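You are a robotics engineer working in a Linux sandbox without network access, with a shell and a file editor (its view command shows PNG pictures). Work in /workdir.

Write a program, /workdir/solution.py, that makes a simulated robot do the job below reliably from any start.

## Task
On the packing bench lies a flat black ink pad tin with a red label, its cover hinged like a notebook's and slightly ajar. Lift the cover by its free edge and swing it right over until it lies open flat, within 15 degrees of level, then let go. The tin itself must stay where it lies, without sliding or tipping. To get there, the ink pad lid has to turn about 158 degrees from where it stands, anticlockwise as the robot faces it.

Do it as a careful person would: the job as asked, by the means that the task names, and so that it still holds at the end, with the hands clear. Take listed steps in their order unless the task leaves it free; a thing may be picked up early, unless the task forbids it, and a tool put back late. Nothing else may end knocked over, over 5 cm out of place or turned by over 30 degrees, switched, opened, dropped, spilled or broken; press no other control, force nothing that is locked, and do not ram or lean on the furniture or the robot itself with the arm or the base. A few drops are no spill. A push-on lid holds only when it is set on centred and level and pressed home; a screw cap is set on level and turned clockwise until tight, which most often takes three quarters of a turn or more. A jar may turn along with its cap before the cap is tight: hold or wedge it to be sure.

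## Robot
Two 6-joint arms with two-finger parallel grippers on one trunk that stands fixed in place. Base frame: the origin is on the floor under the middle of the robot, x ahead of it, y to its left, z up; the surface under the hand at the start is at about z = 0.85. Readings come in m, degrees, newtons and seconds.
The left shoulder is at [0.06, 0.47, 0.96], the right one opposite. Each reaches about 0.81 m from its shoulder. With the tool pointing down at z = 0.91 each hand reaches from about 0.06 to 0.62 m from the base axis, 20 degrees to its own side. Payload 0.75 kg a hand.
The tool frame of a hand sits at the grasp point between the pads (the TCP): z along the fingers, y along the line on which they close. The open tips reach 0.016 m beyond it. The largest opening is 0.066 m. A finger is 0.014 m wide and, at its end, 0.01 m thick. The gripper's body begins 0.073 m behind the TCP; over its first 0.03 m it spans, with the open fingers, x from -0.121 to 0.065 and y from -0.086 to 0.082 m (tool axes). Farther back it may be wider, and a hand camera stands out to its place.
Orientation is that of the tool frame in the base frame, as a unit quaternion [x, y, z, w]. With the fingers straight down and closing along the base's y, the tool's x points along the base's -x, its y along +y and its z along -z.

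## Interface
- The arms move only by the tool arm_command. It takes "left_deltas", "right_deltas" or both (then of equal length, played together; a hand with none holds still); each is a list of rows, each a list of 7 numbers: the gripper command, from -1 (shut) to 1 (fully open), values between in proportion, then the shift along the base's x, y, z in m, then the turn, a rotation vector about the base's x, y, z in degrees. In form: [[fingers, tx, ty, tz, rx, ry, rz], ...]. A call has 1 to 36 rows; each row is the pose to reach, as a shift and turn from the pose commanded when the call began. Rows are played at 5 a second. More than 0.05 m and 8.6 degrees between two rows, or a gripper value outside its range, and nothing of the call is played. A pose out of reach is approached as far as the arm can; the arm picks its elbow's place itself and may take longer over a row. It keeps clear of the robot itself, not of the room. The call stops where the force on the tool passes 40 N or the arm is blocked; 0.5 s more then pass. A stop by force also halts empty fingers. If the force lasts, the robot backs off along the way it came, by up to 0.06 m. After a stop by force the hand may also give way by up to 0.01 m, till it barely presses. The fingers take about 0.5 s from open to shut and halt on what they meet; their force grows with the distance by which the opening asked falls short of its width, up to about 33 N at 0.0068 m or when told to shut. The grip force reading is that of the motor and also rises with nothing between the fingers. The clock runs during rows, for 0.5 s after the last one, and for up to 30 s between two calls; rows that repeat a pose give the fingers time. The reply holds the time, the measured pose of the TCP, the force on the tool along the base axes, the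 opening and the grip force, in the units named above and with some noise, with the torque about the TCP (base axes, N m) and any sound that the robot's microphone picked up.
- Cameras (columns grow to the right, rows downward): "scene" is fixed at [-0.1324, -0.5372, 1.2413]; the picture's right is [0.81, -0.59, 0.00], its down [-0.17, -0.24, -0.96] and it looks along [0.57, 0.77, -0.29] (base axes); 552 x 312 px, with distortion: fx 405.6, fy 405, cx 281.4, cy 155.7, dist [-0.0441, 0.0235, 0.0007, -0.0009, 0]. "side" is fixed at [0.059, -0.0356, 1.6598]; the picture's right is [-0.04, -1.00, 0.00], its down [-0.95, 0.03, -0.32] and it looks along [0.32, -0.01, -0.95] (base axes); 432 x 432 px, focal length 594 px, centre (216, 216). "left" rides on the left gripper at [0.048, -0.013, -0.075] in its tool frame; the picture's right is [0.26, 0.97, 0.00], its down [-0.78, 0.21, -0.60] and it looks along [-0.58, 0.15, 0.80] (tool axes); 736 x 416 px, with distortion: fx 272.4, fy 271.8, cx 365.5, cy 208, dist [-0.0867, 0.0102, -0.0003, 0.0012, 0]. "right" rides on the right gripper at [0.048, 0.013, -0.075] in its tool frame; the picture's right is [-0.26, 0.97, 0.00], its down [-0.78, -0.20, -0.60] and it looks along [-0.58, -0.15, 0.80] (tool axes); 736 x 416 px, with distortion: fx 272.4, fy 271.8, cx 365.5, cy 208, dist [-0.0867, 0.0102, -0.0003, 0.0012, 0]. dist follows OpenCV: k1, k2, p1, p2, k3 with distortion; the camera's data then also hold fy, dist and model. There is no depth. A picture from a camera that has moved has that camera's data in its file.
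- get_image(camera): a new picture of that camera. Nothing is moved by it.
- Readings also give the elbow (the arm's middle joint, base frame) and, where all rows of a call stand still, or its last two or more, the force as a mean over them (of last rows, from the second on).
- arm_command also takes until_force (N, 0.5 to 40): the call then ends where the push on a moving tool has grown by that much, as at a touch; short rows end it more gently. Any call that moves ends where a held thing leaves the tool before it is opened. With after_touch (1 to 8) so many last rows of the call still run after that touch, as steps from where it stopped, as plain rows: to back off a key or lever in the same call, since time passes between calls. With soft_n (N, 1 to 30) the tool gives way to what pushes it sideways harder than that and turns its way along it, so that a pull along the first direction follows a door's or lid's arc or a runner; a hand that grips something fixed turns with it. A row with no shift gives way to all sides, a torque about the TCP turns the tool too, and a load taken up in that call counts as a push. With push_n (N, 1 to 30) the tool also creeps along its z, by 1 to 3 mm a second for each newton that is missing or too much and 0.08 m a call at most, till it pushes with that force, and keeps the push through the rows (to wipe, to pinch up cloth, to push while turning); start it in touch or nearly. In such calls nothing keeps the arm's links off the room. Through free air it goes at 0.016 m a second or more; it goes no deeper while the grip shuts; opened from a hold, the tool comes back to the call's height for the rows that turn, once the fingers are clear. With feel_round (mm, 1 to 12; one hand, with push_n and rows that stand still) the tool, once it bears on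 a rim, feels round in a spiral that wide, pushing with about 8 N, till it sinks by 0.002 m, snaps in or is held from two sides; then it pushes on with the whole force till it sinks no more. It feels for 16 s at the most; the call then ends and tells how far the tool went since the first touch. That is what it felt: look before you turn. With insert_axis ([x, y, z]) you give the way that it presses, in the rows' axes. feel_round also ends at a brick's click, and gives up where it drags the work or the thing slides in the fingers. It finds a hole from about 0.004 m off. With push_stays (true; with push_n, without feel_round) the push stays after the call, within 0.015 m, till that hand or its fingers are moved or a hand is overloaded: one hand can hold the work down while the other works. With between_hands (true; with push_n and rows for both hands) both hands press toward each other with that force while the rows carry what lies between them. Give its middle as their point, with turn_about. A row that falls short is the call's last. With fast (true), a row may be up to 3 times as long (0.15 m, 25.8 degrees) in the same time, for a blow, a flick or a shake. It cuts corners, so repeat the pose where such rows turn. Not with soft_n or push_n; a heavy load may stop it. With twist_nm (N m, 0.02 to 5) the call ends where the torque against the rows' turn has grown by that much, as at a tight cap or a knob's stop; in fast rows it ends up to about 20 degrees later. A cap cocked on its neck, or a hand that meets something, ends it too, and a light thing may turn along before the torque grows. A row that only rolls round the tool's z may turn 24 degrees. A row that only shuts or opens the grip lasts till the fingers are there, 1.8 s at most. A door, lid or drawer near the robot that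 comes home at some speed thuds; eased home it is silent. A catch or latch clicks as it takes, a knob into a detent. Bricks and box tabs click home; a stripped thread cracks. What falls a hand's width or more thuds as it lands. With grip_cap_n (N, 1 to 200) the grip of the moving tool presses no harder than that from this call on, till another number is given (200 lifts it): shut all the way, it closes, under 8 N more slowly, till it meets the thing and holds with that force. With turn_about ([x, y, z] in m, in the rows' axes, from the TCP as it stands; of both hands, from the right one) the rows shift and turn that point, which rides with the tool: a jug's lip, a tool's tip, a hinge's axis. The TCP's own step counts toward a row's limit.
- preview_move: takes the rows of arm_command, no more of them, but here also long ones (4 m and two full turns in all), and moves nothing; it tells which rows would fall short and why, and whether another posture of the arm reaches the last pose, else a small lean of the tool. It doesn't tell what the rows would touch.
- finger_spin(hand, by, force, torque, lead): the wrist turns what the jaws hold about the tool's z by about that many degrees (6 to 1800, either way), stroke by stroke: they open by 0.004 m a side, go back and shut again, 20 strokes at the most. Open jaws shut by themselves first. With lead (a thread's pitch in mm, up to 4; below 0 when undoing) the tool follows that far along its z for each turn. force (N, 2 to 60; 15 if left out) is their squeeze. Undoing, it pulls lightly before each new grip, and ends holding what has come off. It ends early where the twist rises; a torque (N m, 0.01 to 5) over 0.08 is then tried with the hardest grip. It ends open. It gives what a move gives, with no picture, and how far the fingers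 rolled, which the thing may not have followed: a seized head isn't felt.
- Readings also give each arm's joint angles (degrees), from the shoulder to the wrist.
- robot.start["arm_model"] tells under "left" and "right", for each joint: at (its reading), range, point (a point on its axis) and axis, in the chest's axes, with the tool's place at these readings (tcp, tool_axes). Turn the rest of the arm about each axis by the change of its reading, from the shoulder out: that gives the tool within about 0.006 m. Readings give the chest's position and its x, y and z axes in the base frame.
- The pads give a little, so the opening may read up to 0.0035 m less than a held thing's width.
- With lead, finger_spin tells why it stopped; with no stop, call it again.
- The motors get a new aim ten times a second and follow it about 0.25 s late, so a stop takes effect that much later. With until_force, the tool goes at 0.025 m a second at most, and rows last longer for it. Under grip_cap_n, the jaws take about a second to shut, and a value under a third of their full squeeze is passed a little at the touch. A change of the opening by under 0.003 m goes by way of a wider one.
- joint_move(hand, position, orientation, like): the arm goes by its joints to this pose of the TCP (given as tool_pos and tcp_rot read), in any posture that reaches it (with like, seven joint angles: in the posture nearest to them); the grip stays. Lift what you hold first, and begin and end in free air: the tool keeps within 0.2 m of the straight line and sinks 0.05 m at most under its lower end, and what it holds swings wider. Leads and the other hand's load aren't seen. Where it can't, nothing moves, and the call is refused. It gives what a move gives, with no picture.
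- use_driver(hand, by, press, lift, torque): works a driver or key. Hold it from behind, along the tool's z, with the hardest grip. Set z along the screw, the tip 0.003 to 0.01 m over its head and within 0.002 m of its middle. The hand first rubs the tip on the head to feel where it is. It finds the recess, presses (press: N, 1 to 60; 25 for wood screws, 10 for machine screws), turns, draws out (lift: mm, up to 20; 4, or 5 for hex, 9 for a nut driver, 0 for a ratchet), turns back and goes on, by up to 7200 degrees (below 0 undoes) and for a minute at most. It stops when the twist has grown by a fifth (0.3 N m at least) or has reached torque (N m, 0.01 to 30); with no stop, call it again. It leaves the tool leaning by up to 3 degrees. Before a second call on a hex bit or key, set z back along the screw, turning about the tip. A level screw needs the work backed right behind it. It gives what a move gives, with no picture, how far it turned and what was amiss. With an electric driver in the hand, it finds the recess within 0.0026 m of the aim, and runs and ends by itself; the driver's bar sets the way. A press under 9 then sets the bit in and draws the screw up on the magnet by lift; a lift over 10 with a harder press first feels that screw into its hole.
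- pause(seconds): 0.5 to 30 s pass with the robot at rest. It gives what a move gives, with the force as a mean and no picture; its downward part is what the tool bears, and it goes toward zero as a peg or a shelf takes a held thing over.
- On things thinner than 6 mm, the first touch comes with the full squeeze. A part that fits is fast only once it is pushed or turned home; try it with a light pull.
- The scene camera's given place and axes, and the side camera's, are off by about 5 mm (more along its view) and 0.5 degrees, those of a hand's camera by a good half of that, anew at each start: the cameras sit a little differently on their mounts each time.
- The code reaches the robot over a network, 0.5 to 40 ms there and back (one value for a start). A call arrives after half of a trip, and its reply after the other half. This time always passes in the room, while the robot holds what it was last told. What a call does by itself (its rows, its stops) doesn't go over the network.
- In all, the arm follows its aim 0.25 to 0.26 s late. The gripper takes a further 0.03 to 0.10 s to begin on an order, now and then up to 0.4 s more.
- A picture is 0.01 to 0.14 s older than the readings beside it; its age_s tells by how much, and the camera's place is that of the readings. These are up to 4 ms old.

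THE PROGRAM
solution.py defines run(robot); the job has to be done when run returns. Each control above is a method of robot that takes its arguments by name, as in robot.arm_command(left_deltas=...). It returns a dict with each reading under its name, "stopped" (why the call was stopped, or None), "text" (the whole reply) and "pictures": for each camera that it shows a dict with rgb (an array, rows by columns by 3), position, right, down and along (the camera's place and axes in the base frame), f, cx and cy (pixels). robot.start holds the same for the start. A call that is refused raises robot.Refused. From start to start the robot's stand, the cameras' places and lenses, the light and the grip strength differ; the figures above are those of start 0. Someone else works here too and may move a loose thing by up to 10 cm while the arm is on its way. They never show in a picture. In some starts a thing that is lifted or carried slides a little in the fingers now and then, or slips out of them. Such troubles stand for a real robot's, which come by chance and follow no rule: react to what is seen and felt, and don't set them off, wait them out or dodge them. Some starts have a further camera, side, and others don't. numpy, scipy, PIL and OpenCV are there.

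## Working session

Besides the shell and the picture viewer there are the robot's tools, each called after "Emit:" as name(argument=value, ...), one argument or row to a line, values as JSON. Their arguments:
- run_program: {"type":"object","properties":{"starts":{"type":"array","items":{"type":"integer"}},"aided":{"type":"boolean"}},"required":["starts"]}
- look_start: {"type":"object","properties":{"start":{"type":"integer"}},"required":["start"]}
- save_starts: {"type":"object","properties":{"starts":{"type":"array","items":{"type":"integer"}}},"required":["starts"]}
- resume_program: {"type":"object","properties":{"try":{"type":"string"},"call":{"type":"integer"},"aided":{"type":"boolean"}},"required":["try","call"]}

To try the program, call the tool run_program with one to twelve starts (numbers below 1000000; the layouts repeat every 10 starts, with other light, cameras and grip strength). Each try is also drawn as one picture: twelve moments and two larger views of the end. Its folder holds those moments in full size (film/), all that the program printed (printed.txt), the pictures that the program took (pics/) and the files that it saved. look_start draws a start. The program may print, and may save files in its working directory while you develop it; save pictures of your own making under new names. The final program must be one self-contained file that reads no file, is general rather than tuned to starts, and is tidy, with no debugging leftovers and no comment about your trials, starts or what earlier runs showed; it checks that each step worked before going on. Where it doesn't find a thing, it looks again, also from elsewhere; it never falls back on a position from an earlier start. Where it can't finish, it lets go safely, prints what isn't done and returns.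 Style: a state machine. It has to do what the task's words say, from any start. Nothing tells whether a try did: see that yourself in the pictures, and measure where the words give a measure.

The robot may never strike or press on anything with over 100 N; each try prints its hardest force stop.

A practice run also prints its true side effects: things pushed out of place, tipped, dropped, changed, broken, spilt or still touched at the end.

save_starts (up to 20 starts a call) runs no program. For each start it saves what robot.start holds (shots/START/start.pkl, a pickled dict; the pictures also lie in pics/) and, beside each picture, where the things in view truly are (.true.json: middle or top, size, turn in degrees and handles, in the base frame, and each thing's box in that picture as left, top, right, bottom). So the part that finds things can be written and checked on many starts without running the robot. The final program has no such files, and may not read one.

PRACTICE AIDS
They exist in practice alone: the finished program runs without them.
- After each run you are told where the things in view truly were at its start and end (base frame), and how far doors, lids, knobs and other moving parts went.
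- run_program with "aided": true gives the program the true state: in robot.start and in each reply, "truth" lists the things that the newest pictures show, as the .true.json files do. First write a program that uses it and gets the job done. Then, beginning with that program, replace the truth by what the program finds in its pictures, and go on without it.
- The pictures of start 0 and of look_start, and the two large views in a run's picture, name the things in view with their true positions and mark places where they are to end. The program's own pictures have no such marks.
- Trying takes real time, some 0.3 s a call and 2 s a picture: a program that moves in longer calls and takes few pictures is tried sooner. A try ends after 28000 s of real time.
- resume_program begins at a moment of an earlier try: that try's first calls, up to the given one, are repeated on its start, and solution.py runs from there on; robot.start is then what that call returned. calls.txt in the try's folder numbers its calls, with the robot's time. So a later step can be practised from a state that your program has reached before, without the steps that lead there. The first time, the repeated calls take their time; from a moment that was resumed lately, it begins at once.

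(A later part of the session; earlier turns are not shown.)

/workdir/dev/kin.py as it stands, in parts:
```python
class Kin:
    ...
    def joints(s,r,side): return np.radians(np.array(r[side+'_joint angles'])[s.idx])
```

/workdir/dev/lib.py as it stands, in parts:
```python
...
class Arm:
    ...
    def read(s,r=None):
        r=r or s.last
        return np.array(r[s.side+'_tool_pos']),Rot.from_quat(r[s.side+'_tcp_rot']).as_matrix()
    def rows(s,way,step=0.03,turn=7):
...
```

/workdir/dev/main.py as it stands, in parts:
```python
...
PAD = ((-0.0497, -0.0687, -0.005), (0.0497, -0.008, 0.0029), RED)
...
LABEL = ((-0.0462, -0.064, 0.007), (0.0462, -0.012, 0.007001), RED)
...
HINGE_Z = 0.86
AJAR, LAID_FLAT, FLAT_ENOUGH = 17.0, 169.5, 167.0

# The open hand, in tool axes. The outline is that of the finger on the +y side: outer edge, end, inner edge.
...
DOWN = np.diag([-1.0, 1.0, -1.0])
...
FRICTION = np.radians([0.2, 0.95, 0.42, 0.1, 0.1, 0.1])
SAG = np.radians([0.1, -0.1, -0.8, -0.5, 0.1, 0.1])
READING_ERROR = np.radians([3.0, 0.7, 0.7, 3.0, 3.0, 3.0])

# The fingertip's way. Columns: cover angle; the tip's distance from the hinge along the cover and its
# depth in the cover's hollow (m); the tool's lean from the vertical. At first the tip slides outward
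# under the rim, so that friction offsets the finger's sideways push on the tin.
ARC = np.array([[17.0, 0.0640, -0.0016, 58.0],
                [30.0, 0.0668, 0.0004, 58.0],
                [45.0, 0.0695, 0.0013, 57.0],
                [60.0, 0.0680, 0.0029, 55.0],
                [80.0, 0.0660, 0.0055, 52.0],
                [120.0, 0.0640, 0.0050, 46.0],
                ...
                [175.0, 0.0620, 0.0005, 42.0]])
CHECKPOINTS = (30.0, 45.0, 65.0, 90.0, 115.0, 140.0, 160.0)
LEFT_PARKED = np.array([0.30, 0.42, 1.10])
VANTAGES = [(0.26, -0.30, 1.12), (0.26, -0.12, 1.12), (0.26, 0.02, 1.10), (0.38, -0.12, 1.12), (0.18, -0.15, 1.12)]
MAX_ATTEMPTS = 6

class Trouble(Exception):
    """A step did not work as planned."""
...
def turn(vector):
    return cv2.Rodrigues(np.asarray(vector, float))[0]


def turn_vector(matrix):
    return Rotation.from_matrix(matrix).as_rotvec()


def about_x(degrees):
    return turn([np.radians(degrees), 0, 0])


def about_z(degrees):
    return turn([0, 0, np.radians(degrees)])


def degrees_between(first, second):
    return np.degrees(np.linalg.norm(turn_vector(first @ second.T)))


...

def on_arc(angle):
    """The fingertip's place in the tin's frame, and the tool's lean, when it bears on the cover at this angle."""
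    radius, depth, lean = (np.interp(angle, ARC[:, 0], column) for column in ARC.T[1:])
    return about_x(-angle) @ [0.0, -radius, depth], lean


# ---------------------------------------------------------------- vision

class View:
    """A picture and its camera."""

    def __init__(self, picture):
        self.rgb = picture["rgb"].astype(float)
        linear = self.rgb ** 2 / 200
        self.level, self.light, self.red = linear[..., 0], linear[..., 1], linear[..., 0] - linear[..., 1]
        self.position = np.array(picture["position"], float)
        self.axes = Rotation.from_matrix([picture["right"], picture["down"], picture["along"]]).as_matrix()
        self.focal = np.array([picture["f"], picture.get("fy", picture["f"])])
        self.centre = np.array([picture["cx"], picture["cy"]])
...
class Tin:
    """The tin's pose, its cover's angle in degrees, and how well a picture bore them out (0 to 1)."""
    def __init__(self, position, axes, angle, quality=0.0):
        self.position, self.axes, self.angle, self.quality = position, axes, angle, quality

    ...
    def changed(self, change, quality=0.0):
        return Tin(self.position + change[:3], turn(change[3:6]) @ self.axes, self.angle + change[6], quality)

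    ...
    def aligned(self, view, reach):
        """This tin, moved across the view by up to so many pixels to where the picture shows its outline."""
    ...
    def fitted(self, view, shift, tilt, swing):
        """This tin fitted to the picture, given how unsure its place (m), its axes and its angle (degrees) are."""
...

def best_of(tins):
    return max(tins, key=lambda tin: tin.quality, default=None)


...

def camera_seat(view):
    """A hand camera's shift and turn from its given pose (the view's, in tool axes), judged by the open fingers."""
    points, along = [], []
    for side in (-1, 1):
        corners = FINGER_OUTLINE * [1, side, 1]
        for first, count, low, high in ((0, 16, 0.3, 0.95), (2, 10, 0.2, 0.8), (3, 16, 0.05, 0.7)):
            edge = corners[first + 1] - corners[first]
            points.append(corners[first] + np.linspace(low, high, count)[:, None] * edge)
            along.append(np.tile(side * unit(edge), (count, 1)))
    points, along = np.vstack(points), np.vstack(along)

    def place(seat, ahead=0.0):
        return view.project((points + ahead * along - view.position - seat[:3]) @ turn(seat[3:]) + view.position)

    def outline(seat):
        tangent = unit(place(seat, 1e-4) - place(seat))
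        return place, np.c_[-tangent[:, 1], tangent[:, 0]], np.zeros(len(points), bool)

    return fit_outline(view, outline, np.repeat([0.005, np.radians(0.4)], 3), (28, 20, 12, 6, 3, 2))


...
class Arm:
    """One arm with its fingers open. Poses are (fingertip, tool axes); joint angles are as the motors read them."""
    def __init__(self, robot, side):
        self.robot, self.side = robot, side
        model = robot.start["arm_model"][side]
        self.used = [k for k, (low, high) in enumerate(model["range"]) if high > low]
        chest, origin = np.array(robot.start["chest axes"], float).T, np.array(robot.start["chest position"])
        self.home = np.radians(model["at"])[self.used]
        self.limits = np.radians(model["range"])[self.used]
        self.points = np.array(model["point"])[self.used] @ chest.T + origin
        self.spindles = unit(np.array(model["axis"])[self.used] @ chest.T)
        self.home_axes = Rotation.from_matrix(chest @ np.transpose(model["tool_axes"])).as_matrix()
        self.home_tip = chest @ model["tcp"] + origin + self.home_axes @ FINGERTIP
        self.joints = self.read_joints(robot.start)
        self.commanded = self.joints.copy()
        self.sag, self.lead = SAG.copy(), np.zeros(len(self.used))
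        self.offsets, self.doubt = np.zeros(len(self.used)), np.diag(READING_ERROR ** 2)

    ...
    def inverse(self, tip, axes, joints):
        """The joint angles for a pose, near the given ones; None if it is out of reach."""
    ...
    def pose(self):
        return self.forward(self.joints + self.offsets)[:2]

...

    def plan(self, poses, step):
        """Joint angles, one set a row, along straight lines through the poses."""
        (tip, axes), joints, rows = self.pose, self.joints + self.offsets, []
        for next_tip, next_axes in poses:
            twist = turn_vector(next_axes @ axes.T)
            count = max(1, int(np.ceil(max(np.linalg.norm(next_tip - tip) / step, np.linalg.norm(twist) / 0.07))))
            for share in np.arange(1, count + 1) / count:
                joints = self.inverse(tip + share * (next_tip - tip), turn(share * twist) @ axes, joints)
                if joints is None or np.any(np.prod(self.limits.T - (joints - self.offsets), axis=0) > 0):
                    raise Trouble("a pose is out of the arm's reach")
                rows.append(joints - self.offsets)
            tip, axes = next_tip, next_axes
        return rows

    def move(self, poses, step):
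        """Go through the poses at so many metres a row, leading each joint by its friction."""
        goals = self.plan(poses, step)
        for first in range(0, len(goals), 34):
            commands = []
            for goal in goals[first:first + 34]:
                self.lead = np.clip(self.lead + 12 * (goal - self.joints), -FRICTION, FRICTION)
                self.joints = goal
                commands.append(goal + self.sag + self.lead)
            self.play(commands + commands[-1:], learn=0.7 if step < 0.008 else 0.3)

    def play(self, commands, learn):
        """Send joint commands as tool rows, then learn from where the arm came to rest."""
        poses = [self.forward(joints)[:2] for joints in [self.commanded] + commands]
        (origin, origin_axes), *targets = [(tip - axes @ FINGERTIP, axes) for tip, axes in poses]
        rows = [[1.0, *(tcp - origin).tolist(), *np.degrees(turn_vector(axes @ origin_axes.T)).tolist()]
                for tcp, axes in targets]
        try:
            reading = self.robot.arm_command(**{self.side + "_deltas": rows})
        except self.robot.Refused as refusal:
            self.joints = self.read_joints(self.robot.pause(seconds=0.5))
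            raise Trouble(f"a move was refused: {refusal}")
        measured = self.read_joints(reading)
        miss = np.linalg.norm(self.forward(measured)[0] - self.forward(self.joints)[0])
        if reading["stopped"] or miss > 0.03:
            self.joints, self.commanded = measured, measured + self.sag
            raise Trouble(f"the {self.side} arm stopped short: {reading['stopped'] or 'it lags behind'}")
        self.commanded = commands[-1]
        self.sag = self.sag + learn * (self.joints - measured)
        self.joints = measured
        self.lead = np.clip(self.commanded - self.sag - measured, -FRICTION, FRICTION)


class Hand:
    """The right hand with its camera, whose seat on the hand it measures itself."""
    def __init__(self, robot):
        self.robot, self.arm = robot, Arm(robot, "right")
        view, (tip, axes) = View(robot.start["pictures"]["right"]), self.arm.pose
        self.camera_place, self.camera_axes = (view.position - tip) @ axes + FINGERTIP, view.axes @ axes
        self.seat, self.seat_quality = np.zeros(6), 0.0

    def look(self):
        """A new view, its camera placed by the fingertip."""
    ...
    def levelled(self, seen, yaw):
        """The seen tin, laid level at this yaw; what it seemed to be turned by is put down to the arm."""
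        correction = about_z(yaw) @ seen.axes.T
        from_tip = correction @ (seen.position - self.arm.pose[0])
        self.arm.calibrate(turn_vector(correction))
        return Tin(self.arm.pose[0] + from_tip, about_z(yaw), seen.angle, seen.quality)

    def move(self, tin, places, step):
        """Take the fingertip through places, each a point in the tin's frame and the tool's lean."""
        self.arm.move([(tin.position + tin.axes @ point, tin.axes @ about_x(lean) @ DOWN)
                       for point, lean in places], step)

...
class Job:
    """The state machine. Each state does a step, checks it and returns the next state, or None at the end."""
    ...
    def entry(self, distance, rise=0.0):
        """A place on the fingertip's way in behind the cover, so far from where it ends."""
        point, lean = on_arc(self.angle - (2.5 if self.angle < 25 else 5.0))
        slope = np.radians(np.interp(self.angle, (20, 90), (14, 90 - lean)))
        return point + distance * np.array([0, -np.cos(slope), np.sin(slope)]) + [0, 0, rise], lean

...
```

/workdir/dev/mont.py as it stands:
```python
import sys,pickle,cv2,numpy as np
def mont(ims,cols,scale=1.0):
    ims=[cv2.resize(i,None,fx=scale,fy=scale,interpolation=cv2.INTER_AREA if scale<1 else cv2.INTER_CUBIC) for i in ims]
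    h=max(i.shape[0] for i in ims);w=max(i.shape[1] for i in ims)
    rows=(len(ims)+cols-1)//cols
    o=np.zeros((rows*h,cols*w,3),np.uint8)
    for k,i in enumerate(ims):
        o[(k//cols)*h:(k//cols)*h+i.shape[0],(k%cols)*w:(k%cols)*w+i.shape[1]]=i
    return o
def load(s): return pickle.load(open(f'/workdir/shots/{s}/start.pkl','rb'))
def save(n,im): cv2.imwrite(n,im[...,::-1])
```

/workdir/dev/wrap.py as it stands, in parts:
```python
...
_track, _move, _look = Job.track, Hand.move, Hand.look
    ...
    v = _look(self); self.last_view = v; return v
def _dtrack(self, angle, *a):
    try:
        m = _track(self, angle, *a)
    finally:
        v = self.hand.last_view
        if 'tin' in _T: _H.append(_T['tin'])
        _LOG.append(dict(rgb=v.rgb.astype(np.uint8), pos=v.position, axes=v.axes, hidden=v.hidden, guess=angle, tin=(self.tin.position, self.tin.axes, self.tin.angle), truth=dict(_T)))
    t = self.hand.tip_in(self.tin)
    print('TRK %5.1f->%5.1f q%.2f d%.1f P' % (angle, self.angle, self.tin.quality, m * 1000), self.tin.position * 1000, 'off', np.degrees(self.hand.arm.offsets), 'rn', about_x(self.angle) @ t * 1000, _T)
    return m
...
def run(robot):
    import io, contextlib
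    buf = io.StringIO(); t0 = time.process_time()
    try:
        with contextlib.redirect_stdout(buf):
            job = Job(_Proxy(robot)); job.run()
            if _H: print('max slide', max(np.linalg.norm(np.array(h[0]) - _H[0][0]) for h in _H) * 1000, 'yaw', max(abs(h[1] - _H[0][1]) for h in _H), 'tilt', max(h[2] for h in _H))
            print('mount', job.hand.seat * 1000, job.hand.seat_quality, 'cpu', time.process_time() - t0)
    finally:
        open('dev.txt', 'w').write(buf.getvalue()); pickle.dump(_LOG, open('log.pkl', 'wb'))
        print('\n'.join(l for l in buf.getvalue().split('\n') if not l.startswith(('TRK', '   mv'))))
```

```bash
cd /workdir; tail -19 runs/009_start21/dev.txt | head -12 | cut -c1-150;  tail -19 runs/009_start25/dev.txt | head -12 | cut -c1-150; tail -17 runs/009_start37/dev.txt | head -10 | cut -c1-150
```

```text
TRK 115.0->115.1 q0.97 d0.8 P [363.   45.1 864.3] off [-1.8 -0.5 -0.5  5.8  0.3  0. ] rn [  1.5 -63.9   5.4] {'lid': 115.6, 'tin': ([0.36, 0.003, 0.85
   mv [ 0.  42.5 47.8] err [ 0.   0.6 -0.3] sag [-0.  -0.1 -1.5 -0.7  0.9  0.7] lead [ 0.2  0.9 -0.3  0.   0.1 -0. ]
   mv [ 0.  51.1 37.6] err [-0.1 -1.5  0.1] sag [-0.1  0.1 -1.9 -0.5  1.1  0.5] lead [ 0.2  0.9 -0.4  0.   0.1  0. ]
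TRK 140.0->138.9 q1.00 d0.5 P [362.7  44.7 864.3] off [-1.7 -0.5 -0.5  5.9  0.3 -0.1] rn [ -0.1 -62.3   4.9] {'lid': 139.1, 'tin': ([0.36, 0.003, 0.85
   mv [ 0.  56.3 28.5] err [-0.4 -0.2 -0.3] sag [-0.1  0.2 -2.2 -0.7  1.3  0.6] lead [ 0.2  0.9 -0.4 -0.1  0.1  0.1]
   mv [ 0.  59.6 19.2] err [-1.  -0.2 -1.3] sag [-0.1  0.2 -2.3 -0.8  1.4  0.4] lead [ 0.2  0.9 -0.4 -0.1 -0.1  0. ]
TRK 160.0->161.8 q1.00 d0.7 P [362.7  44.9 863.7] off [-1.7 -0.4 -0.4  5.9  0.2 -0.1] rn [ -1.3 -62.1   1.1] {'lid': 162.1, 'tin': ([0.36, 0.003, 0.85
   mv [ 0.  60.8 14.2] err [ 0.2 -0.9 -0.6] sag [-0.1  0.3 -2.5 -0.5  1.5  0.4] lead [ 0.2  0.9 -0.4  0.  -0.1 -0. ]
TRK 167.2->167.2 q1.00 d0.2 P [362.6  44.9 863.9] off [-1.7 -0.4 -0.4  5.9  0.2 -0.2] rn [  0.  -61.4   0.4] {'lid': 167.4, 'tin': ([0.36, 0.003, 0.85
   mv [ 0.  61.  12.7] err [2.4 0.7 0.6] sag [-0.   0.1 -2.2 -0.6  1.5  0.5] lead [ 0.   0.9 -0.3 -0.  -0.1  0.1]
TRK 168.8->168.1 q1.00 d0.4 P [362.2  44.9 864. ] off [-1.7 -0.4 -0.4  5.9  0.2 -0.2] rn [  2.7 -63.2   0. ] {'lid': 168.2, 'tin': ([0.36, 0.003, 0.85
   mv [ 0.  61.2 11.7] err [-1.7 -0.4 -3.8] sag [-0.1  0.  -2.4 -0.4  1.6  0.3] lead [ 0.1 -0.4  0.1 -0.  -0.  -0. ]
TRK 115.0->115.0 q0.95 d0.6 P [376.6 -17.5 860.3] off [ 0.2 -0.1 -0.1 -2.4 -2.4 -1.9] rn [ -0.2 -64.2   5.3] {'lid': 115.5, 'tin': ([0.361, -0.048, 0.
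   mv [ 0.  42.5 47.8] err [ 1.  -1.5 -0.5] sag [-0.   0.2 -1.5 -0.4  0.9  0.4] lead [ 0.2  0.9 -0.4 -0.1  0.1  0.1]
   mv [ 0.  51.1 37.6] err [ 0.3  0.2 -0.2] sag [-0.   0.1 -1.3 -0.3  0.8  0.3] lead [ 0.2  0.9 -0.3 -0.   0.   0.1]
TRK 140.0->140.5 q1.00 d0.8 P [377.  -17.8 860.9] off [ 0.2 -0.1 -0.1 -2.4 -2.4 -1.9] rn [ -0.1 -63.2   4.4] {'lid': 140.9, 'tin': ([0.361, -0.048, 0.
   mv [ 0.  56.3 28.5] err [-0.6  0.5 -1.4] sag [-0.1  0.  -1.4 -0.5  0.9  0.5] lead [ 0.2  0.9 -0.4 -0.1 -0.   0.1]
   mv [ 0.  59.6 19.2] err [-1.1 -0.3 -0.4] sag [-0.1  0.  -1.4 -0.5  0.7  0.5] lead [ 0.2  0.9 -0.4 -0.1 -0.1  0.1]
TRK 160.0->161.6 q1.00 d0.2 P [377.  -17.8 861. ] off [ 0.2 -0.1 -0.1 -2.4 -2.4 -1.9] rn [ -1.2 -62.2   0.9] {'lid': 161.8, 'tin': ([0.361, -0.048, 0.
   mv [ 0.  60.8 14. ] err [-0.4 -0.2  0.1] sag [-0.1  0.  -1.4 -0.4  0.7  0.6] lead [ 0.2  0.9 -0.4 -0.1 -0.1 -0.1]
TRK 167.1->166.8 q1.00 d0.3 P [377.2 -18.  861.2] off [ 0.2 -0.1 -0.1 -2.4 -2.4 -1.9] rn [ -0.6 -62.3   0.3] {'lid': 167.1, 'tin': ([0.361, -0.048, 0.
   mv [ 0.  61.1 12.2] err [1.  1.4 2.6] sag [-0.1  0.2 -1.5 -0.7  1.   0.6] lead [ 0.   0.9 -0.4 -0.   0.1 -0.1]
TRK 168.7->167.0 q1.00 d0.3 P [377.1 -18.2 861. ] off [ 0.1 -0.1 -0.1 -2.4 -2.4 -1.9] rn [  1.1 -64.5  -0.6] {'lid': 167.1, 'tin': ([0.361, -0.048, 0.
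   mv [ 0.  61.3 10.5] err [ 0.1  0.3 -1.1] sag [-0.1  0.1 -1.5 -0.9  1.1  0.7] lead [ 0.2  0.9 -0.4 -0.1 -0.1 -0.1]
TRK 115.0->114.5 q0.94 d0.3 P [362.   41.8 864.8] off [-0.7 -0.5 -0.5  2.8  0.3  1.1] rn [  0.8 -63.9   5.2] {'lid': 115.2, 'tin': ([0.36, 0.002, 0.85
   mv [ 0.  42.5 47.8] err [-0.7  0.3 -1.4] sag [-0.1 -0.  -1.1 -0.5  0.7  0.2] lead [ 0.2  0.9 -0.3  0.1  0.  -0.1]
   mv [ 0.  51.1 37.6] err [ 0.6 -1.5 -0.4] sag [-0.  -0.  -1.  -0.1  0.5 -0.1] lead [ 0.2  0.9 -0.4  0.1  0.  -0. ]
TRK 140.0->139.0 q0.98 d0.3 P [362.2  41.5 864.9] off [-0.7 -0.5 -0.5  2.8  0.3  1.1] rn [  0.4 -61.9   4.7] {'lid': 139.6, 'tin': ([0.36, 0.002, 0.85
   mv [ 0.  56.3 28.5] err [-1.9 -0.7 -1.5] sag [-0.1  0.1 -1.5 -0.1  0.7  0. ] lead [ 0.2  0.9 -0.4 -0.1  0.1  0.1]
   mv [ 0.  59.6 19.2] err [ 0.4 -0.4 -0.5] sag [-0.1  0.2 -1.7 -0.3  1.   0.3] lead [ 0.2  0.9 -0.4 -0.1 -0.   0.1]
TRK 160.0->161.7 q1.00 d0.2 P [362.   41.4 865. ] off [-0.7 -0.5 -0.5  2.8  0.3  1.1] rn [  0.5 -62.2   1. ] {'lid': 162.1, 'tin': ([0.36, 0.002, 0.85
   mv [ 0.  60.8 14.1] err [1.  1.4 1.6] sag [-0.1  0.1 -1.3 -0.2  0.9  0.1] lead [ 0.2  0.9 -0.3 -0.1 -0.1  0. ]
TRK 167.2->165.7 q1.00 d0.4 P [362.3  41.1 865. ] off [-0.7 -0.5 -0.5  2.8  0.3  1.1] rn [  0.7 -64.4   0.2] {'lid': 166.2, 'tin': ([0.36, 0.002, 0.85
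   mv [ 0.  61.2 11.5] err [-0.7 -0.6 -0.9] sag [-0.1  0.2 -1.6 -0.3  1.   0.3] lead [ 0.2  0.9 -0.2 -0.1 -0.  -0. ]
```

```bash
cd /workdir/dev; cat > tr.py <<'E'
from mont import *
import main as M, numpy as np
class R: pass
r=R(); r.start=load(0); h=M.Hand(r); arm=h.arm; q0=arm.joints.copy()
def feas(x,y,yaw):
    tin=M.Tin(np.array([x,y+0.036,0.86]),M.about_z(yaw),17)
    j=M.Job.__new__(M.Job); j.angle=17.4
    pl=[((-0.045,-0.09,0.125),20.),(j.entry(0.065,0.04)[0],39),j.entry(0.055,0.018),j.entry(0)]+[M.on_arc(a) for a in range(20,171,15)]+[((-0.05,-0.04,0.11),30.)]
    arm.joints=q0.copy(); el=180; j5=180
    for k,(p,lean) in enumerate(pl):
        try: rows=arm.plan([(tin.position+tin.axes@p,tin.axes@M.about_x(lean)@M.DOWN)],0.02)
        except M.Trouble: return 'X%02d    '%k
        arm.joints=rows[-1]; el=min(el,np.degrees(min(q[2] for q in rows))); j5=min(j5,np.degrees(min(abs(q[4]) for q in rows)))
    return '%3d/%3d'%(el,j5)
for yaw in(0,-25,25):
    print('yaw',yaw,' y:',[-0.3,-0.25,-0.2,-0.15,-0.1,-0.05,0,0.05,0.1,0.15])
    for x in(0.26,0.31,0.36,0.41,0.46):
        print(x,*[feas(x,y,yaw) for y in(-0.3,-0.25,-0.2,-0.15,-0.1,-0.05,0,0.05,0.1,0.15)],sep='  ')
E
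python tr.py
```

```text
yaw 0  y: [-0.3, -0.25, -0.2, -0.15, -0.1, -0.05, 0, 0.05, 0.1, 0.15]
0.26   86/ 36   86/ 31   86/ 28   86/ 26   83/ 25   81/ 26   80/ 26   63/ 24   37/ 23  X11    
0.31   85/ 40   86/ 36   86/ 33   84/ 31   83/ 31   81/ 32   72/ 31   54/ 30  X13      X00    
0.36   85/ 45   85/ 41   84/ 38   83/ 37   81/ 36   77/ 38   62/ 37   39/ 35  X11      X00    
0.41   84/ 49   84/ 46   83/ 43   81/ 42   79/ 42   66/ 44   47/ 42  X12      X00      X00    
0.46   82/ 53   82/ 51   81/ 49   77/ 48   66/ 49   50/ 50  X14      X10      X00      X00    
yaw -25  y: [-0.3, -0.25, -0.2, -0.15, -0.1, -0.05, 0, 0.05, 0.1, 0.15]
0.26   86/ 16   85/ 11   84/  8   83/  5   82/  2  X02      X02      X02      X02      X00    
0.31   86/ 21   84/ 17   83/ 14   82/ 12   81/  8   80/  4   75/  3   56/  1  X02      X00    
0.36   85/ 25   84/ 21   83/ 19   81/ 18   80/ 14   79/ 10   66/  7   44/  4  X12      X00    
0.41   84/ 30   83/ 26   82/ 24   81/ 23   79/ 19   70/ 15   53/ 12   14/  9  X00      X00    
0.46   83/ 34   82/ 31   81/ 30   80/ 27   71/ 24   57/ 20   32/ 16  X11      X00      X00    
yaw 25  y: [-0.3, -0.25, -0.2, -0.15, -0.1, -0.05, 0, 0.05, 0.1, 0.15]
0.26   85/ 53   85/ 49   84/ 47   83/ 45   82/ 45   81/ 45   75/ 48   56/ 53   20/ 52  X00    
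0.31   85/ 58   84/ 54   83/ 52   82/ 50   81/ 50   80/ 51   66/ 54   44/ 59  X11      X00    
0.36   83/ 62   83/ 59   82/ 57   81/ 56   80/ 56   70/ 57   53/ 61   14/ 64  X00      X00    
0.41   82/ 66   82/ 64   81/ 62   80/ 62   71/ 62   56/ 65   32/ 71  X09      X00      X00    
0.46   69/ 71   70/ 70   68/ 68   63/ 68   55/ 70   34/ 75  X09      X00      X00      X00    
```

```bash
cd /workdir/dev; cp main.py main_v2.py; python - <<'E'
s=open('main.py').read()
def rep(a,b,n=1):
    global s
    assert s.count(a)==n,(a,s.count(a))
    s=s.replace(a,b)
rep("AJAR, LAID_FLAT, FLAT_ENOUGH = 17.0, 169.5, 167.0\n","""
# Cover angles in degrees: as it is found, the least that counts as flat, and the aim, which lies
# midway between that and the hinge's stop.
AJAR, FLAT, AIM = 17.0, 165.0, 170.0
""")
a=s.index("ARC = np.array"); b=s.index("CHECKPOINTS")
s=s[:a]+'''ARC = np.array([[10.0, 0.0640, -0.0016, 58.0],
                [17.0, 0.0640, -0.0016, 58.0],
                [30.0, 0.0668, 0.0004, 58.0],
                [45.0, 0.0695, 0.0013, 57.0],
                [60.0, 0.0680, 0.0029, 55.0],
                [80.0, 0.0660, 0.0055, 52.0],
                [120.0, 0.0640, 0.0052, 46.0],
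                [140.0, 0.0633, 0.0044, 44.0],
                [160.0, 0.0626, 0.0013, 42.5],
                [175.0, 0.0620, -0.0008, 42.0]])
'''+s[b:]
rep("MAX_ATTEMPTS = 6","OVERVIEWS = [((-0.045, -0.09, 0.125), 20.0), ((-0.07, -0.12, 0.125), 35.0), ((-0.02, -0.15, 0.11), 45.0)]\nMAX_RETRIES = 6")
rep('''def on_arc(angle):
    """The fingertip's place in the tin's frame, and the tool's lean, when it bears on the cover at this angle."""
    radius, depth, lean = (np.interp(angle, ARC[:, 0], column) for column in ARC.T[1:])
    return about_x(-angle) @ [0.0, -radius, depth], lean
''','''def on_arc(angle):
    """The fingertip's place in the tin's frame, and the tool's lean, when it bears on the cover at this angle."""
    radius, depth, lean = (np.interp(angle, ARC[:, 0], column) for column in ARC.T[1:])
    return about_x(-angle) @ [0.0, -radius, depth], lean


def arc_angle(point):
    """The cover angle at which the arc passes this point of the tin's frame."""
    bearing = 90 + np.degrees(np.arctan2(point[1], point[2]))
    return np.interp(bearing, ARC[:, 0] + np.degrees(np.arctan2(ARC[:, 2], ARC[:, 1])), ARC[:, 0])


def way_in(angle, distance, rise=0.0):
    """A place on the fingertip's way in behind a cover at this angle, so far from where that way ends."""
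    point, lean = on_arc(angle - (2.5 if angle < 25 else 5.0))
    slope = np.radians(np.interp(angle, (20, 90), (14, 90 - lean)))
    return point + distance * np.array([0, -np.cos(slope), np.sin(slope)]) + [0, 0, rise], lean
''')
a=s.index("def best_of(tins):"); b=s.index("def camera_seat")
s=s[:a]+'''def best_of(tins, enough=0.9):
    """The first of the fitted tins that is borne out well enough, else the best one; None if there is none."""
    best = None
    for tin in filter(None, tins):
        if best is None or tin.quality > best.quality:
            best = tin
        if best.quality >= enough:
            break
    return best


def red_patches(view, height):
    """The middle and the heading of each red patch that, lying at this height, is as large as the label or pad."""
    red, others = view.rgb[..., 0], view.rgb[..., 1:].max(axis=2)
    mask = ((red > 1.7 * others) & (red - others > 18)).astype(np.uint8)
    for contour in cv2.findContours(mask, cv2.RETR_EXTERNAL, cv2.CHAIN_APPROX_NONE)[0]:
        rays = view.rays(contour[:, 0])
        if cv2.contourArea(contour) < 80 or rays[:, 2].max() > -0.05:
            continue
        patch = view.position + rays * ((height - view.position[2]) / rays[:, 2:])
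        corners = cv2.boxPoints(cv2.minAreaRect(patch[:, :2].astype(np.float32)))
        short, long = sorted((corners[1] - corners[0], corners[2] - corners[1]), key=np.linalg.norm)
        if 0.05 < np.linalg.norm(long) < 0.16 and 0.015 < np.linalg.norm(short) < 0.11:
            yield np.append(corners.mean(axis=0), height), (np.degrees(np.arctan2(long[1], long[0])) + 90) % 180 - 90


def find_tin(view, expected, tilt):
    """The tin, from a red patch that the whole model bears out, trying the expected cover angle first; else None."""
    def candidates():
        for angle in [expected] + sorted(np.arange(AJAR, 180, 14.0), key=lambda other: abs(other - expected)):
            label, pad = about_x(-angle) @ np.mean(LABEL[:2], axis=0), np.mean(PAD[:2], axis=0)
            for seed in [label] * int(angle < 75) + [pad] * int(angle > 45):
                for middle, yaw in red_patches(view, HINGE_Z + seed[2]):
                    for axes in (about_z(yaw), about_z(yaw - 15), about_z(yaw + 15)):
                        yield Tin(middle - axes @ seed, axes, angle).aligned(view, 21).fitted(view, 0.02, tilt, 5.0)

    return best_of(tin for tin in candidates() if tin.quality > 0.65 and abs(tin.position[2] - HINGE_Z) < 0.04)


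'''+s[b:]
rep("""        self.limits = np.radians(model["range"])[self.used]
""","""        self.lowest, self.highest = (np.radians(model["range"])[self.used] + [LIMIT_MARGIN, -LIMIT_MARGIN]).T
""")
rep("READING_ERROR = np.radians([3.0, 0.7, 0.7, 3.0, 3.0, 3.0])\n","READING_ERROR = np.radians([3.0, 0.7, 0.7, 3.0, 3.0, 3.0])\nLIMIT_MARGIN = np.radians([3.0, 3.0, 20.0, 3.0, 3.0, 3.0])\n")
rep("""(np.radians(model["range"])[self.used] + [LIMIT_MARGIN, -LIMIT_MARGIN]).T""","""np.radians(model["range"])[self.used].T + [LIMIT_MARGIN, -LIMIT_MARGIN]""")
a=s.index("    def plan(self, poses, step):"); b=s.index("    def play(self")
s=s[:a]+'''    def plan(self, poses, step):
        """Joint angles, one set a row, along straight lines through the poses; None if they leave the arm's reach."""
        (tip, axes), joints, rows = self.pose, self.joints + self.offsets, []
        lowest, highest = np.minimum(self.lowest, self.joints - 0.03), np.maximum(self.highest, self.joints + 0.03)
        for next_tip, next_axes in poses:
            twist = turn_vector(next_axes @ axes.T)
            count = max(1, int(np.ceil(max(np.linalg.norm(next_tip - tip) / step, np.linalg.norm(twist) / 0.07))))
            for share in np.arange(1, count + 1) / count:
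                joints = self.inverse(tip + share * (next_tip - tip), turn(share * twist) @ axes, joints)
                if joints is None or np.any((joints - self.offsets < lowest) | (joints - self.offsets > highest)):
                    return None
                rows.append(joints - self.offsets)
            tip, axes = next_tip, next_axes
        return rows

    def move(self, poses, step):
        """Go through the poses at so many metres a row, leading each joint by its friction."""
        goals = self.plan(poses, step)
        if goals is None:
            raise Trouble(f"a pose is out of the {self.side} arm's reach")
        for first in range(0, len(goals), 34):
            commands = []
            for goal in goals[first:first + 34]:
                self.lead = np.clip(self.lead + 12 * (goal - self.joints), -FRICTION, FRICTION)
                self.joints = goal
                commands.append(goal + self.sag + self.lead)
            self.play(commands + commands[-1:], learn=0.7 if step < 0.008 else 0.3)

'''+s[b:]
rep("        self.seat, self.seat_quality = np.zeros(6), 0.0\n","        self.seat, self.seat_quality = np.zeros(6), 0.0\n        self.least_lean = 0.0\n")
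a=s.index("    def move(self, tin, places, step):")
s=s[:a]+'''    def poses(self, tin, places):
        """The poses for places, each a point in the tin's frame and the tool's lean."""
        return [(tin.position + tin.axes @ point, tin.axes @ about_x(max(lean, self.least_lean)) @ DOWN)
                for point, lean in places]

    def reaches(self, tin, places):
        return self.arm.plan(self.poses(tin, places), 0.03) is not None

    def move(self, tin, places, step):
        self.arm.move(self.poses(tin, places), step)

    def tip_in(self, tin):
        return (self.arm.pose[0] - tin.position) @ tin.axes


# ---------------------------------------------------------------- the job

class Job:
    """The state machine. Each state does a step, checks it and returns the next state, or None at the end."""

    def __init__(self, robot):
        self.robot = robot
        self.left, self.hand = Arm(robot, "left"), Hand(robot)
        self.tin = None
        self.slide = np.zeros(2)
        self.retries = 0

    def run(self):
        state = self.make_room
        while state:
            try:
                state = state()
            except Trouble as trouble:
                print(f"{state.__name__}: {trouble}")
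                state = self.back_off

    # ------------------------------------------------------------ helpers

    def sighting(self, cameras, tilt):
        """The tin as these cameras, whose aim is unsure by so many degrees, show it now; else None."""
        views = (View(self.robot.get_image(camera=camera)["pictures"][camera])
                 for camera in cameras if camera in self.robot.start["pictures"])
        return best_of((find_tin(view, self.tin.angle if self.tin else AJAR, tilt) for view in views), 0.85)

    def track(self, shift, tilt, swing, turned=0.0):
        """Measure the tin anew from the hand; returns how its place changed.

        Its place (m), its axes and its cover (degrees) are unsure by so much, and the cover should have turned.
        """
        view = self.hand.look()
        guess = Tin(self.tin.position, self.tin.axes, self.tin.angle + turned)
        seen = best_of((guess.aligned(view, reach).fitted(view, shift, tilt, swing) for reach in (0, 15, 45)), 0.85)
        if seen.quality < 0.6 or degrees_between(seen.axes, guess.axes) > 3 * tilt + 2:
            raise Trouble("the hand camera does not show the tin as expected")
        self.tin = self.hand.levelled(seen, guess.yaw)
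        return self.tin.position - guess.position

    def confirm_place(self, shift, tilt):
        """Check that the untouched tin lies where it was last seen, within what the arm's readings may be off."""
        if np.linalg.norm(self.track(shift, tilt, 2.0)) > 2 * shift:
            raise Trouble("the tin is no longer where it was seen")

    def carry(self, goal, stroke):
        """Carry the cover along the arc to this angle, in corrected strokes, and check that only the cover moved."""
        start = arc_angle(self.hand.tip_in(self.tin))
        strokes = max(1, int(np.ceil((goal - start) / stroke)))
        for pair in np.linspace(start, goal, 2 * strokes + 1)[1:].reshape(-1, 2):
            self.hand.move(self.tin, [on_arc(angle) for angle in pair], 0.004)
        shift = self.track(0.003, 0.5, 4.0, turned=goal - self.tin.angle)
        self.slide += shift[:2]
        if self.tin.angle < goal - 10 or np.linalg.norm(shift) > 0.007:
            raise Trouble("the cover does not follow the fingertip as it should")

    # ------------------------------------------------------------ states

    def make_room(self):
        self.left.move([(LEFT_PARKED, DOWN)], 0.02)
        return self.survey

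    def survey(self):
        """Find the tin, if need be from other places; the fixed cameras come first, as they give its heading best."""
        for vantage in [None] + VANTAGES:
            if vantage:
                self.hand.arm.move([(np.array(vantage), DOWN)], 0.02)
            seen = self.sighting(("side", "scene"), 1.0) or self.sighting(("right", "left"), 6.0)
            if seen:
                self.tin = Tin(np.append(seen.position[:2], HINGE_Z), about_z(seen.yaw), seen.angle)
                return self.inspect
        raise Trouble("no camera shows the ink pad tin")

    def inspect(self):
        """From above, measure the camera's seat on the hand and the tin against the fingertip."""
        self.hand.least_lean, self.hand.arm.doubt = 0.0, np.diag(READING_ERROR ** 2)
        for place in OVERVIEWS:
            if not self.hand.reaches(self.tin, [place]):
                continue
            self.hand.move(self.tin, [place], 0.02)
            view = self.hand.look()
            seen = best_of([find_tin(view, self.tin.angle, 6.0), self.tin.aligned(view, 45).fitted(view, 0.02, 6.0, 5.0)])
            if seen.quality > 0.75 and self.hand.seat_quality > 0.7:
                if np.linalg.norm(seen.position - self.tin.position) > 0.06 or abs(seen.yaw - self.tin.yaw) > 15:
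                    raise Trouble("the tin is no longer where it was seen")
                self.tin = self.hand.levelled(seen, self.tin.yaw)
                return self.approach if self.tin.angle < FLAT + 3 else self.verify
        raise Trouble("the hand camera gets no clear view of the tin and the fingertips")

    def approach(self):
        """Come down in front of the free edge, measuring anew at each stop. Leaning further lengthens the reach."""
        for self.hand.least_lean in (0.0, 48.0, 53.0, 58.0):
            if self.hand.reaches(self.tin, [on_arc(angle) for angle in ARC[:, 0]]):
                break
        else:
            raise Trouble("the cover's arc is out of the arm's reach")
        point, lean = way_in(self.tin.angle, 0.065, 0.04)
        self.hand.move(self.tin, [(point, (lean + 20) / 2)], 0.02)
        self.confirm_place(0.012, 3.0)
        self.hand.move(self.tin, [way_in(self.tin.angle, 0.055, 0.018)], 0.012)
        self.confirm_place(0.008, 2.0)
        self.hand.move(self.tin, [way_in(self.tin.angle, 0.032)], 0.005)
        self.confirm_place(0.003, 1.0)
        return self.hook

    def hook(self):
        """Slip the lower fingertip in behind the free edge without touching."""
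        for distances in ((0.026, 0.020), (0.015, 0.010, 0.005, 0.0)):
            for distance in distances:
                self.hand.move(self.tin, [way_in(self.tin.angle, distance)], 0.003)
            self.confirm_place(0.002, 1.0)
        if np.linalg.norm((self.hand.tip_in(self.tin) - way_in(self.tin.angle, 0.0)[0]) * [0.3, 1, 1]) > 0.005:
            raise Trouble("the fingertip is not behind the free edge")
        return self.swing

    def swing(self):
        """Carry the cover over from checkpoint to checkpoint, in short strokes while the tin slides most easily."""
        for goal in CHECKPOINTS:
            if goal > self.tin.angle + 5:
                self.carry(goal, 4.0 if goal <= 65 else 13.0)
        return self.lay_flat

    def lay_flat(self):
        """Ease the cover down the last degrees, short of the hinge's stop, past which the tin would tip."""
        for _ in range(4):
            if self.tin.angle > FLAT + 2:
                break
            lead = np.clip(self.tin.angle - arc_angle(self.hand.tip_in(self.tin)), -3, 3)
            self.carry(AIM - lead, 7.0)
        return self.let_go

    def let_go(self):
        lean = ARC[-1, 3]
        self.hand.move(self.tin, [(self.hand.tip_in(self.tin) + [0, -0.002, 0.02], lean)], 0.005)
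        self.hand.move(self.tin, [((-0.05, -0.04, 0.11), lean - 12)], 0.015)
        return self.verify

    def verify(self):
        """With the hand clear, measure the cover against the tray."""
        self.track(0.012, 0.7, 6.0)
        if self.tin.angle < FLAT + 1.5:
            raise Trouble("the cover does not lie flat yet")
        return self.finish

    def back_off(self):
        """Draw the fingertip out the way it came, rise, and start over while retries are left."""
        tip, axes = self.hand.arm.pose
        if tip[2] < HINGE_Z + 0.10:
            out = tip - 0.04 * axes[:, 2]
            try:
                self.hand.arm.move([(out, axes)], 0.005)
                self.hand.arm.move([(np.append(out[:2], HINGE_Z + 0.14), axes)], 0.015)
            except Trouble as trouble:
                print(f"back_off: {trouble}")
        self.retries += 1
        return self.make_room if self.retries <= MAX_RETRIES else self.finish

    def finish(self):
        """Take the hand away and tell what is done and what is not."""
        tip, axes = self.hand.arm.pose
        try:
            self.hand.arm.move([(np.array([tip[0], tip[1] - 0.04, HINGE_Z + 0.17]), axes)], 0.02)
        except Trouble as trouble:
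            print(f"finish: {trouble}")
        if self.tin is None:
            print("Not done: the ink pad tin was not found.")
        elif self.tin.angle < FLAT:
            print(f"Not done: the cover does not lie flat; it was last seen {self.tin.angle:.0f} degrees open.")
        elif np.linalg.norm(self.slide) > 0.006:
            print(f"Not as asked: the cover lies open, but the tin slid by {1000 * np.linalg.norm(self.slide):.0f} mm.")
        else:
            print(f"Done: the cover lies open, {180 - self.tin.angle:.0f} degrees from level.")
        return None


def run(robot):
    Job(robot).run()
'''
open('main.py','w').write(s)
w=open('wrap.py').read()
w=w.replace("def _dtrack(self, angle, *a):\n    try:\n        m = _track(self, angle, *a)","def _dtrack(self, *a, turned=0.0):\n    angle = self.tin.angle + turned\n    try:\n        m = _track(self, *a, turned=turned)")
w=w.replace("self.angle","self.tin.angle").replace("m * 1000)","np.linalg.norm(m) * 1000)")
w=w.replace("print('mount', job.hand.seat * 1000, job.hand.seat_quality,","print('slide', job.slide * 1000, 'seat', job.hand.seat_quality, 'lean', job.hand.least_lean,")
open('wrap.py','w').write(w)
E
cat main.py wrap.py > ../solution.py; awk 'length>120' main.py; cat > tv3.py <<'E'
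from mont import *
import main as M, numpy as np, time, json, glob
np.set_printoptions(precision=1,suppress=True)
bad=0; worst=[]
for s in range(20):
    st=load(s); y=[-0.098,0.002,-0.048][s%10%3]
    for c in('side','scene','right'):
        t0=time.time(); t=M.find_tin(M.View(st['pictures'][c]),17.,6. if c=='right' else 1.)
        if t is None or t.quality<0.88 or abs(t.angle-17.4)>2 or (c!='right' and abs(t.yaw)>1.2) or time.time()-t0>1: print(s,c,t and (round(t.quality,2),round(t.angle,1),round(t.yaw,1),(t.position-[.36,y+.036,.86])*1000),round(time.time()-t0,1))
E
python tv3.py
```

```text
            seen = best_of([find_tin(view, self.tin.angle, 6.0), self.tin.aligned(view, 45).fitted(view, 0.02, 6.0, 5.0)])
0 right (np.float64(0.84), np.float64(17.8), np.float64(-5.5), array([8.4, 0.8, 1.8])) 16.2
1 right (np.float64(0.87), np.float64(26.4), np.float64(1.2), array([ 15.4,  -9.1, -13.1])) 21.9
2 scene (np.float64(0.85), np.float64(17.7), np.float64(0.4), array([-9.7, -2.9,  1.5])) 10.5
2 right (np.float64(0.77), np.float64(16.9), np.float64(4.9), array([ -6.1, -10.2,  -7.1])) 17.3
3 right (np.float64(0.87), np.float64(18.6), np.float64(-0.2), array([ -4.2,  -9.5, -10.3])) 8.5
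4 right (np.float64(0.85), np.float64(25.2), np.float64(-0.8), array([ -8.1, -10.9,  -6. ])) 9.5
5 side (np.float64(0.81), np.float64(18.9), np.float64(0.2), array([-2.2,  1.6, -0.7])) 11.2
5 scene (np.float64(0.98), np.float64(17.9), np.float64(-2.1), array([8.6, 1.7, 0.7])) 0.2
5 right (np.float64(0.89), np.float64(18.5), np.float64(-2.0), array([ -3.4,  -8.3, -12.1])) 10.6
6 scene (np.float64(0.92), np.float64(16.4), np.float64(3.3), array([-25.6, -20. ,  12.4])) 0.6
6 right (np.float64(1.0), np.float64(17.6), np.float64(-3.2), array([14.8, -0.1, -2.5])) 1.5
7 scene (np.float64(0.91), np.float64(17.9), np.float64(-0.1), array([-3.4, -8.8, -6.4])) 1.5
7 right (np.float64(0.85), np.float64(17.1), np.float64(1.2), array([ 3.6, -3.7, -5.1])) 27.0
8 right (np.float64(0.73), np.float64(16.9), np.float64(-2.6), array([ 9.5, -5.1, -7.3])) 16.0
9 scene (np.float64(0.91), np.float64(17.8), np.float64(1.7), array([-3.7,  2. ,  1.1])) 0.2
9 right (np.float64(0.87), np.float64(18.3), np.float64(1.2), array([ 16.3, -14.5,  -9.6])) 17.5
11 right (np.float64(0.84), np.float64(17.3), np.float64(1.4), array([ 15.9,  -9.4, -16.3])) 21.4
12 right (np.float64(0.82), np.float64(17.9), np.float64(4.0), array([ 5.2, -5.8, -9.3])) 19.6
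13 scene (np.float64(0.93), np.float64(18.1), np.float64(2.4), array([-6.6, -7. , -3.5])) 0.2
14 right (np.float64(0.76), np.float64(17.2), np.float64(-0.6), array([-12.6,  -6.6,  -0.9])) 9.6
15 right (np.float64(0.82), np.float64(17.4), np.float64(-2.0), array([ -4.5, -12.3,  -4.3])) 10.4
16 right (np.float64(1.0), np.float64(17.1), np.float64(-3.7), array([18.2,  2.7, -6.1])) 1.5
17 scene (np.float64(0.88), np.float64(18.2), np.float64(0.3), array([-2.9, -1.7,  5.8])) 9.6
17 right (np.float64(0.75), np.float64(17.8), np.float64(1.6), array([ 1.6, -4. , -5. ])) 15.6
18 side (np.float64(0.79), np.float64(19.1), np.float64(0.1), array([-2.8,  6.3, -4.6])) 6.8
18 right (np.float64(0.9), np.float64(18.3), np.float64(-2.9), array([11.5, -3. , -0.3])) 18.5
19 side (np.float64(0.77), np.float64(20.5), np.float64(0.1), array([-1.2, -4.7, -1.3])) 11.0
19 scene (np.float64(0.76), np.float64(17.5), np.float64(0.2), array([-2.1,  2.3,  2.4])) 10.1
19 right (np.float64(0.83), np.float64(21.4), np.float64(2.6), array([ 13. , -12.7,  -7.2])) 20.2
```

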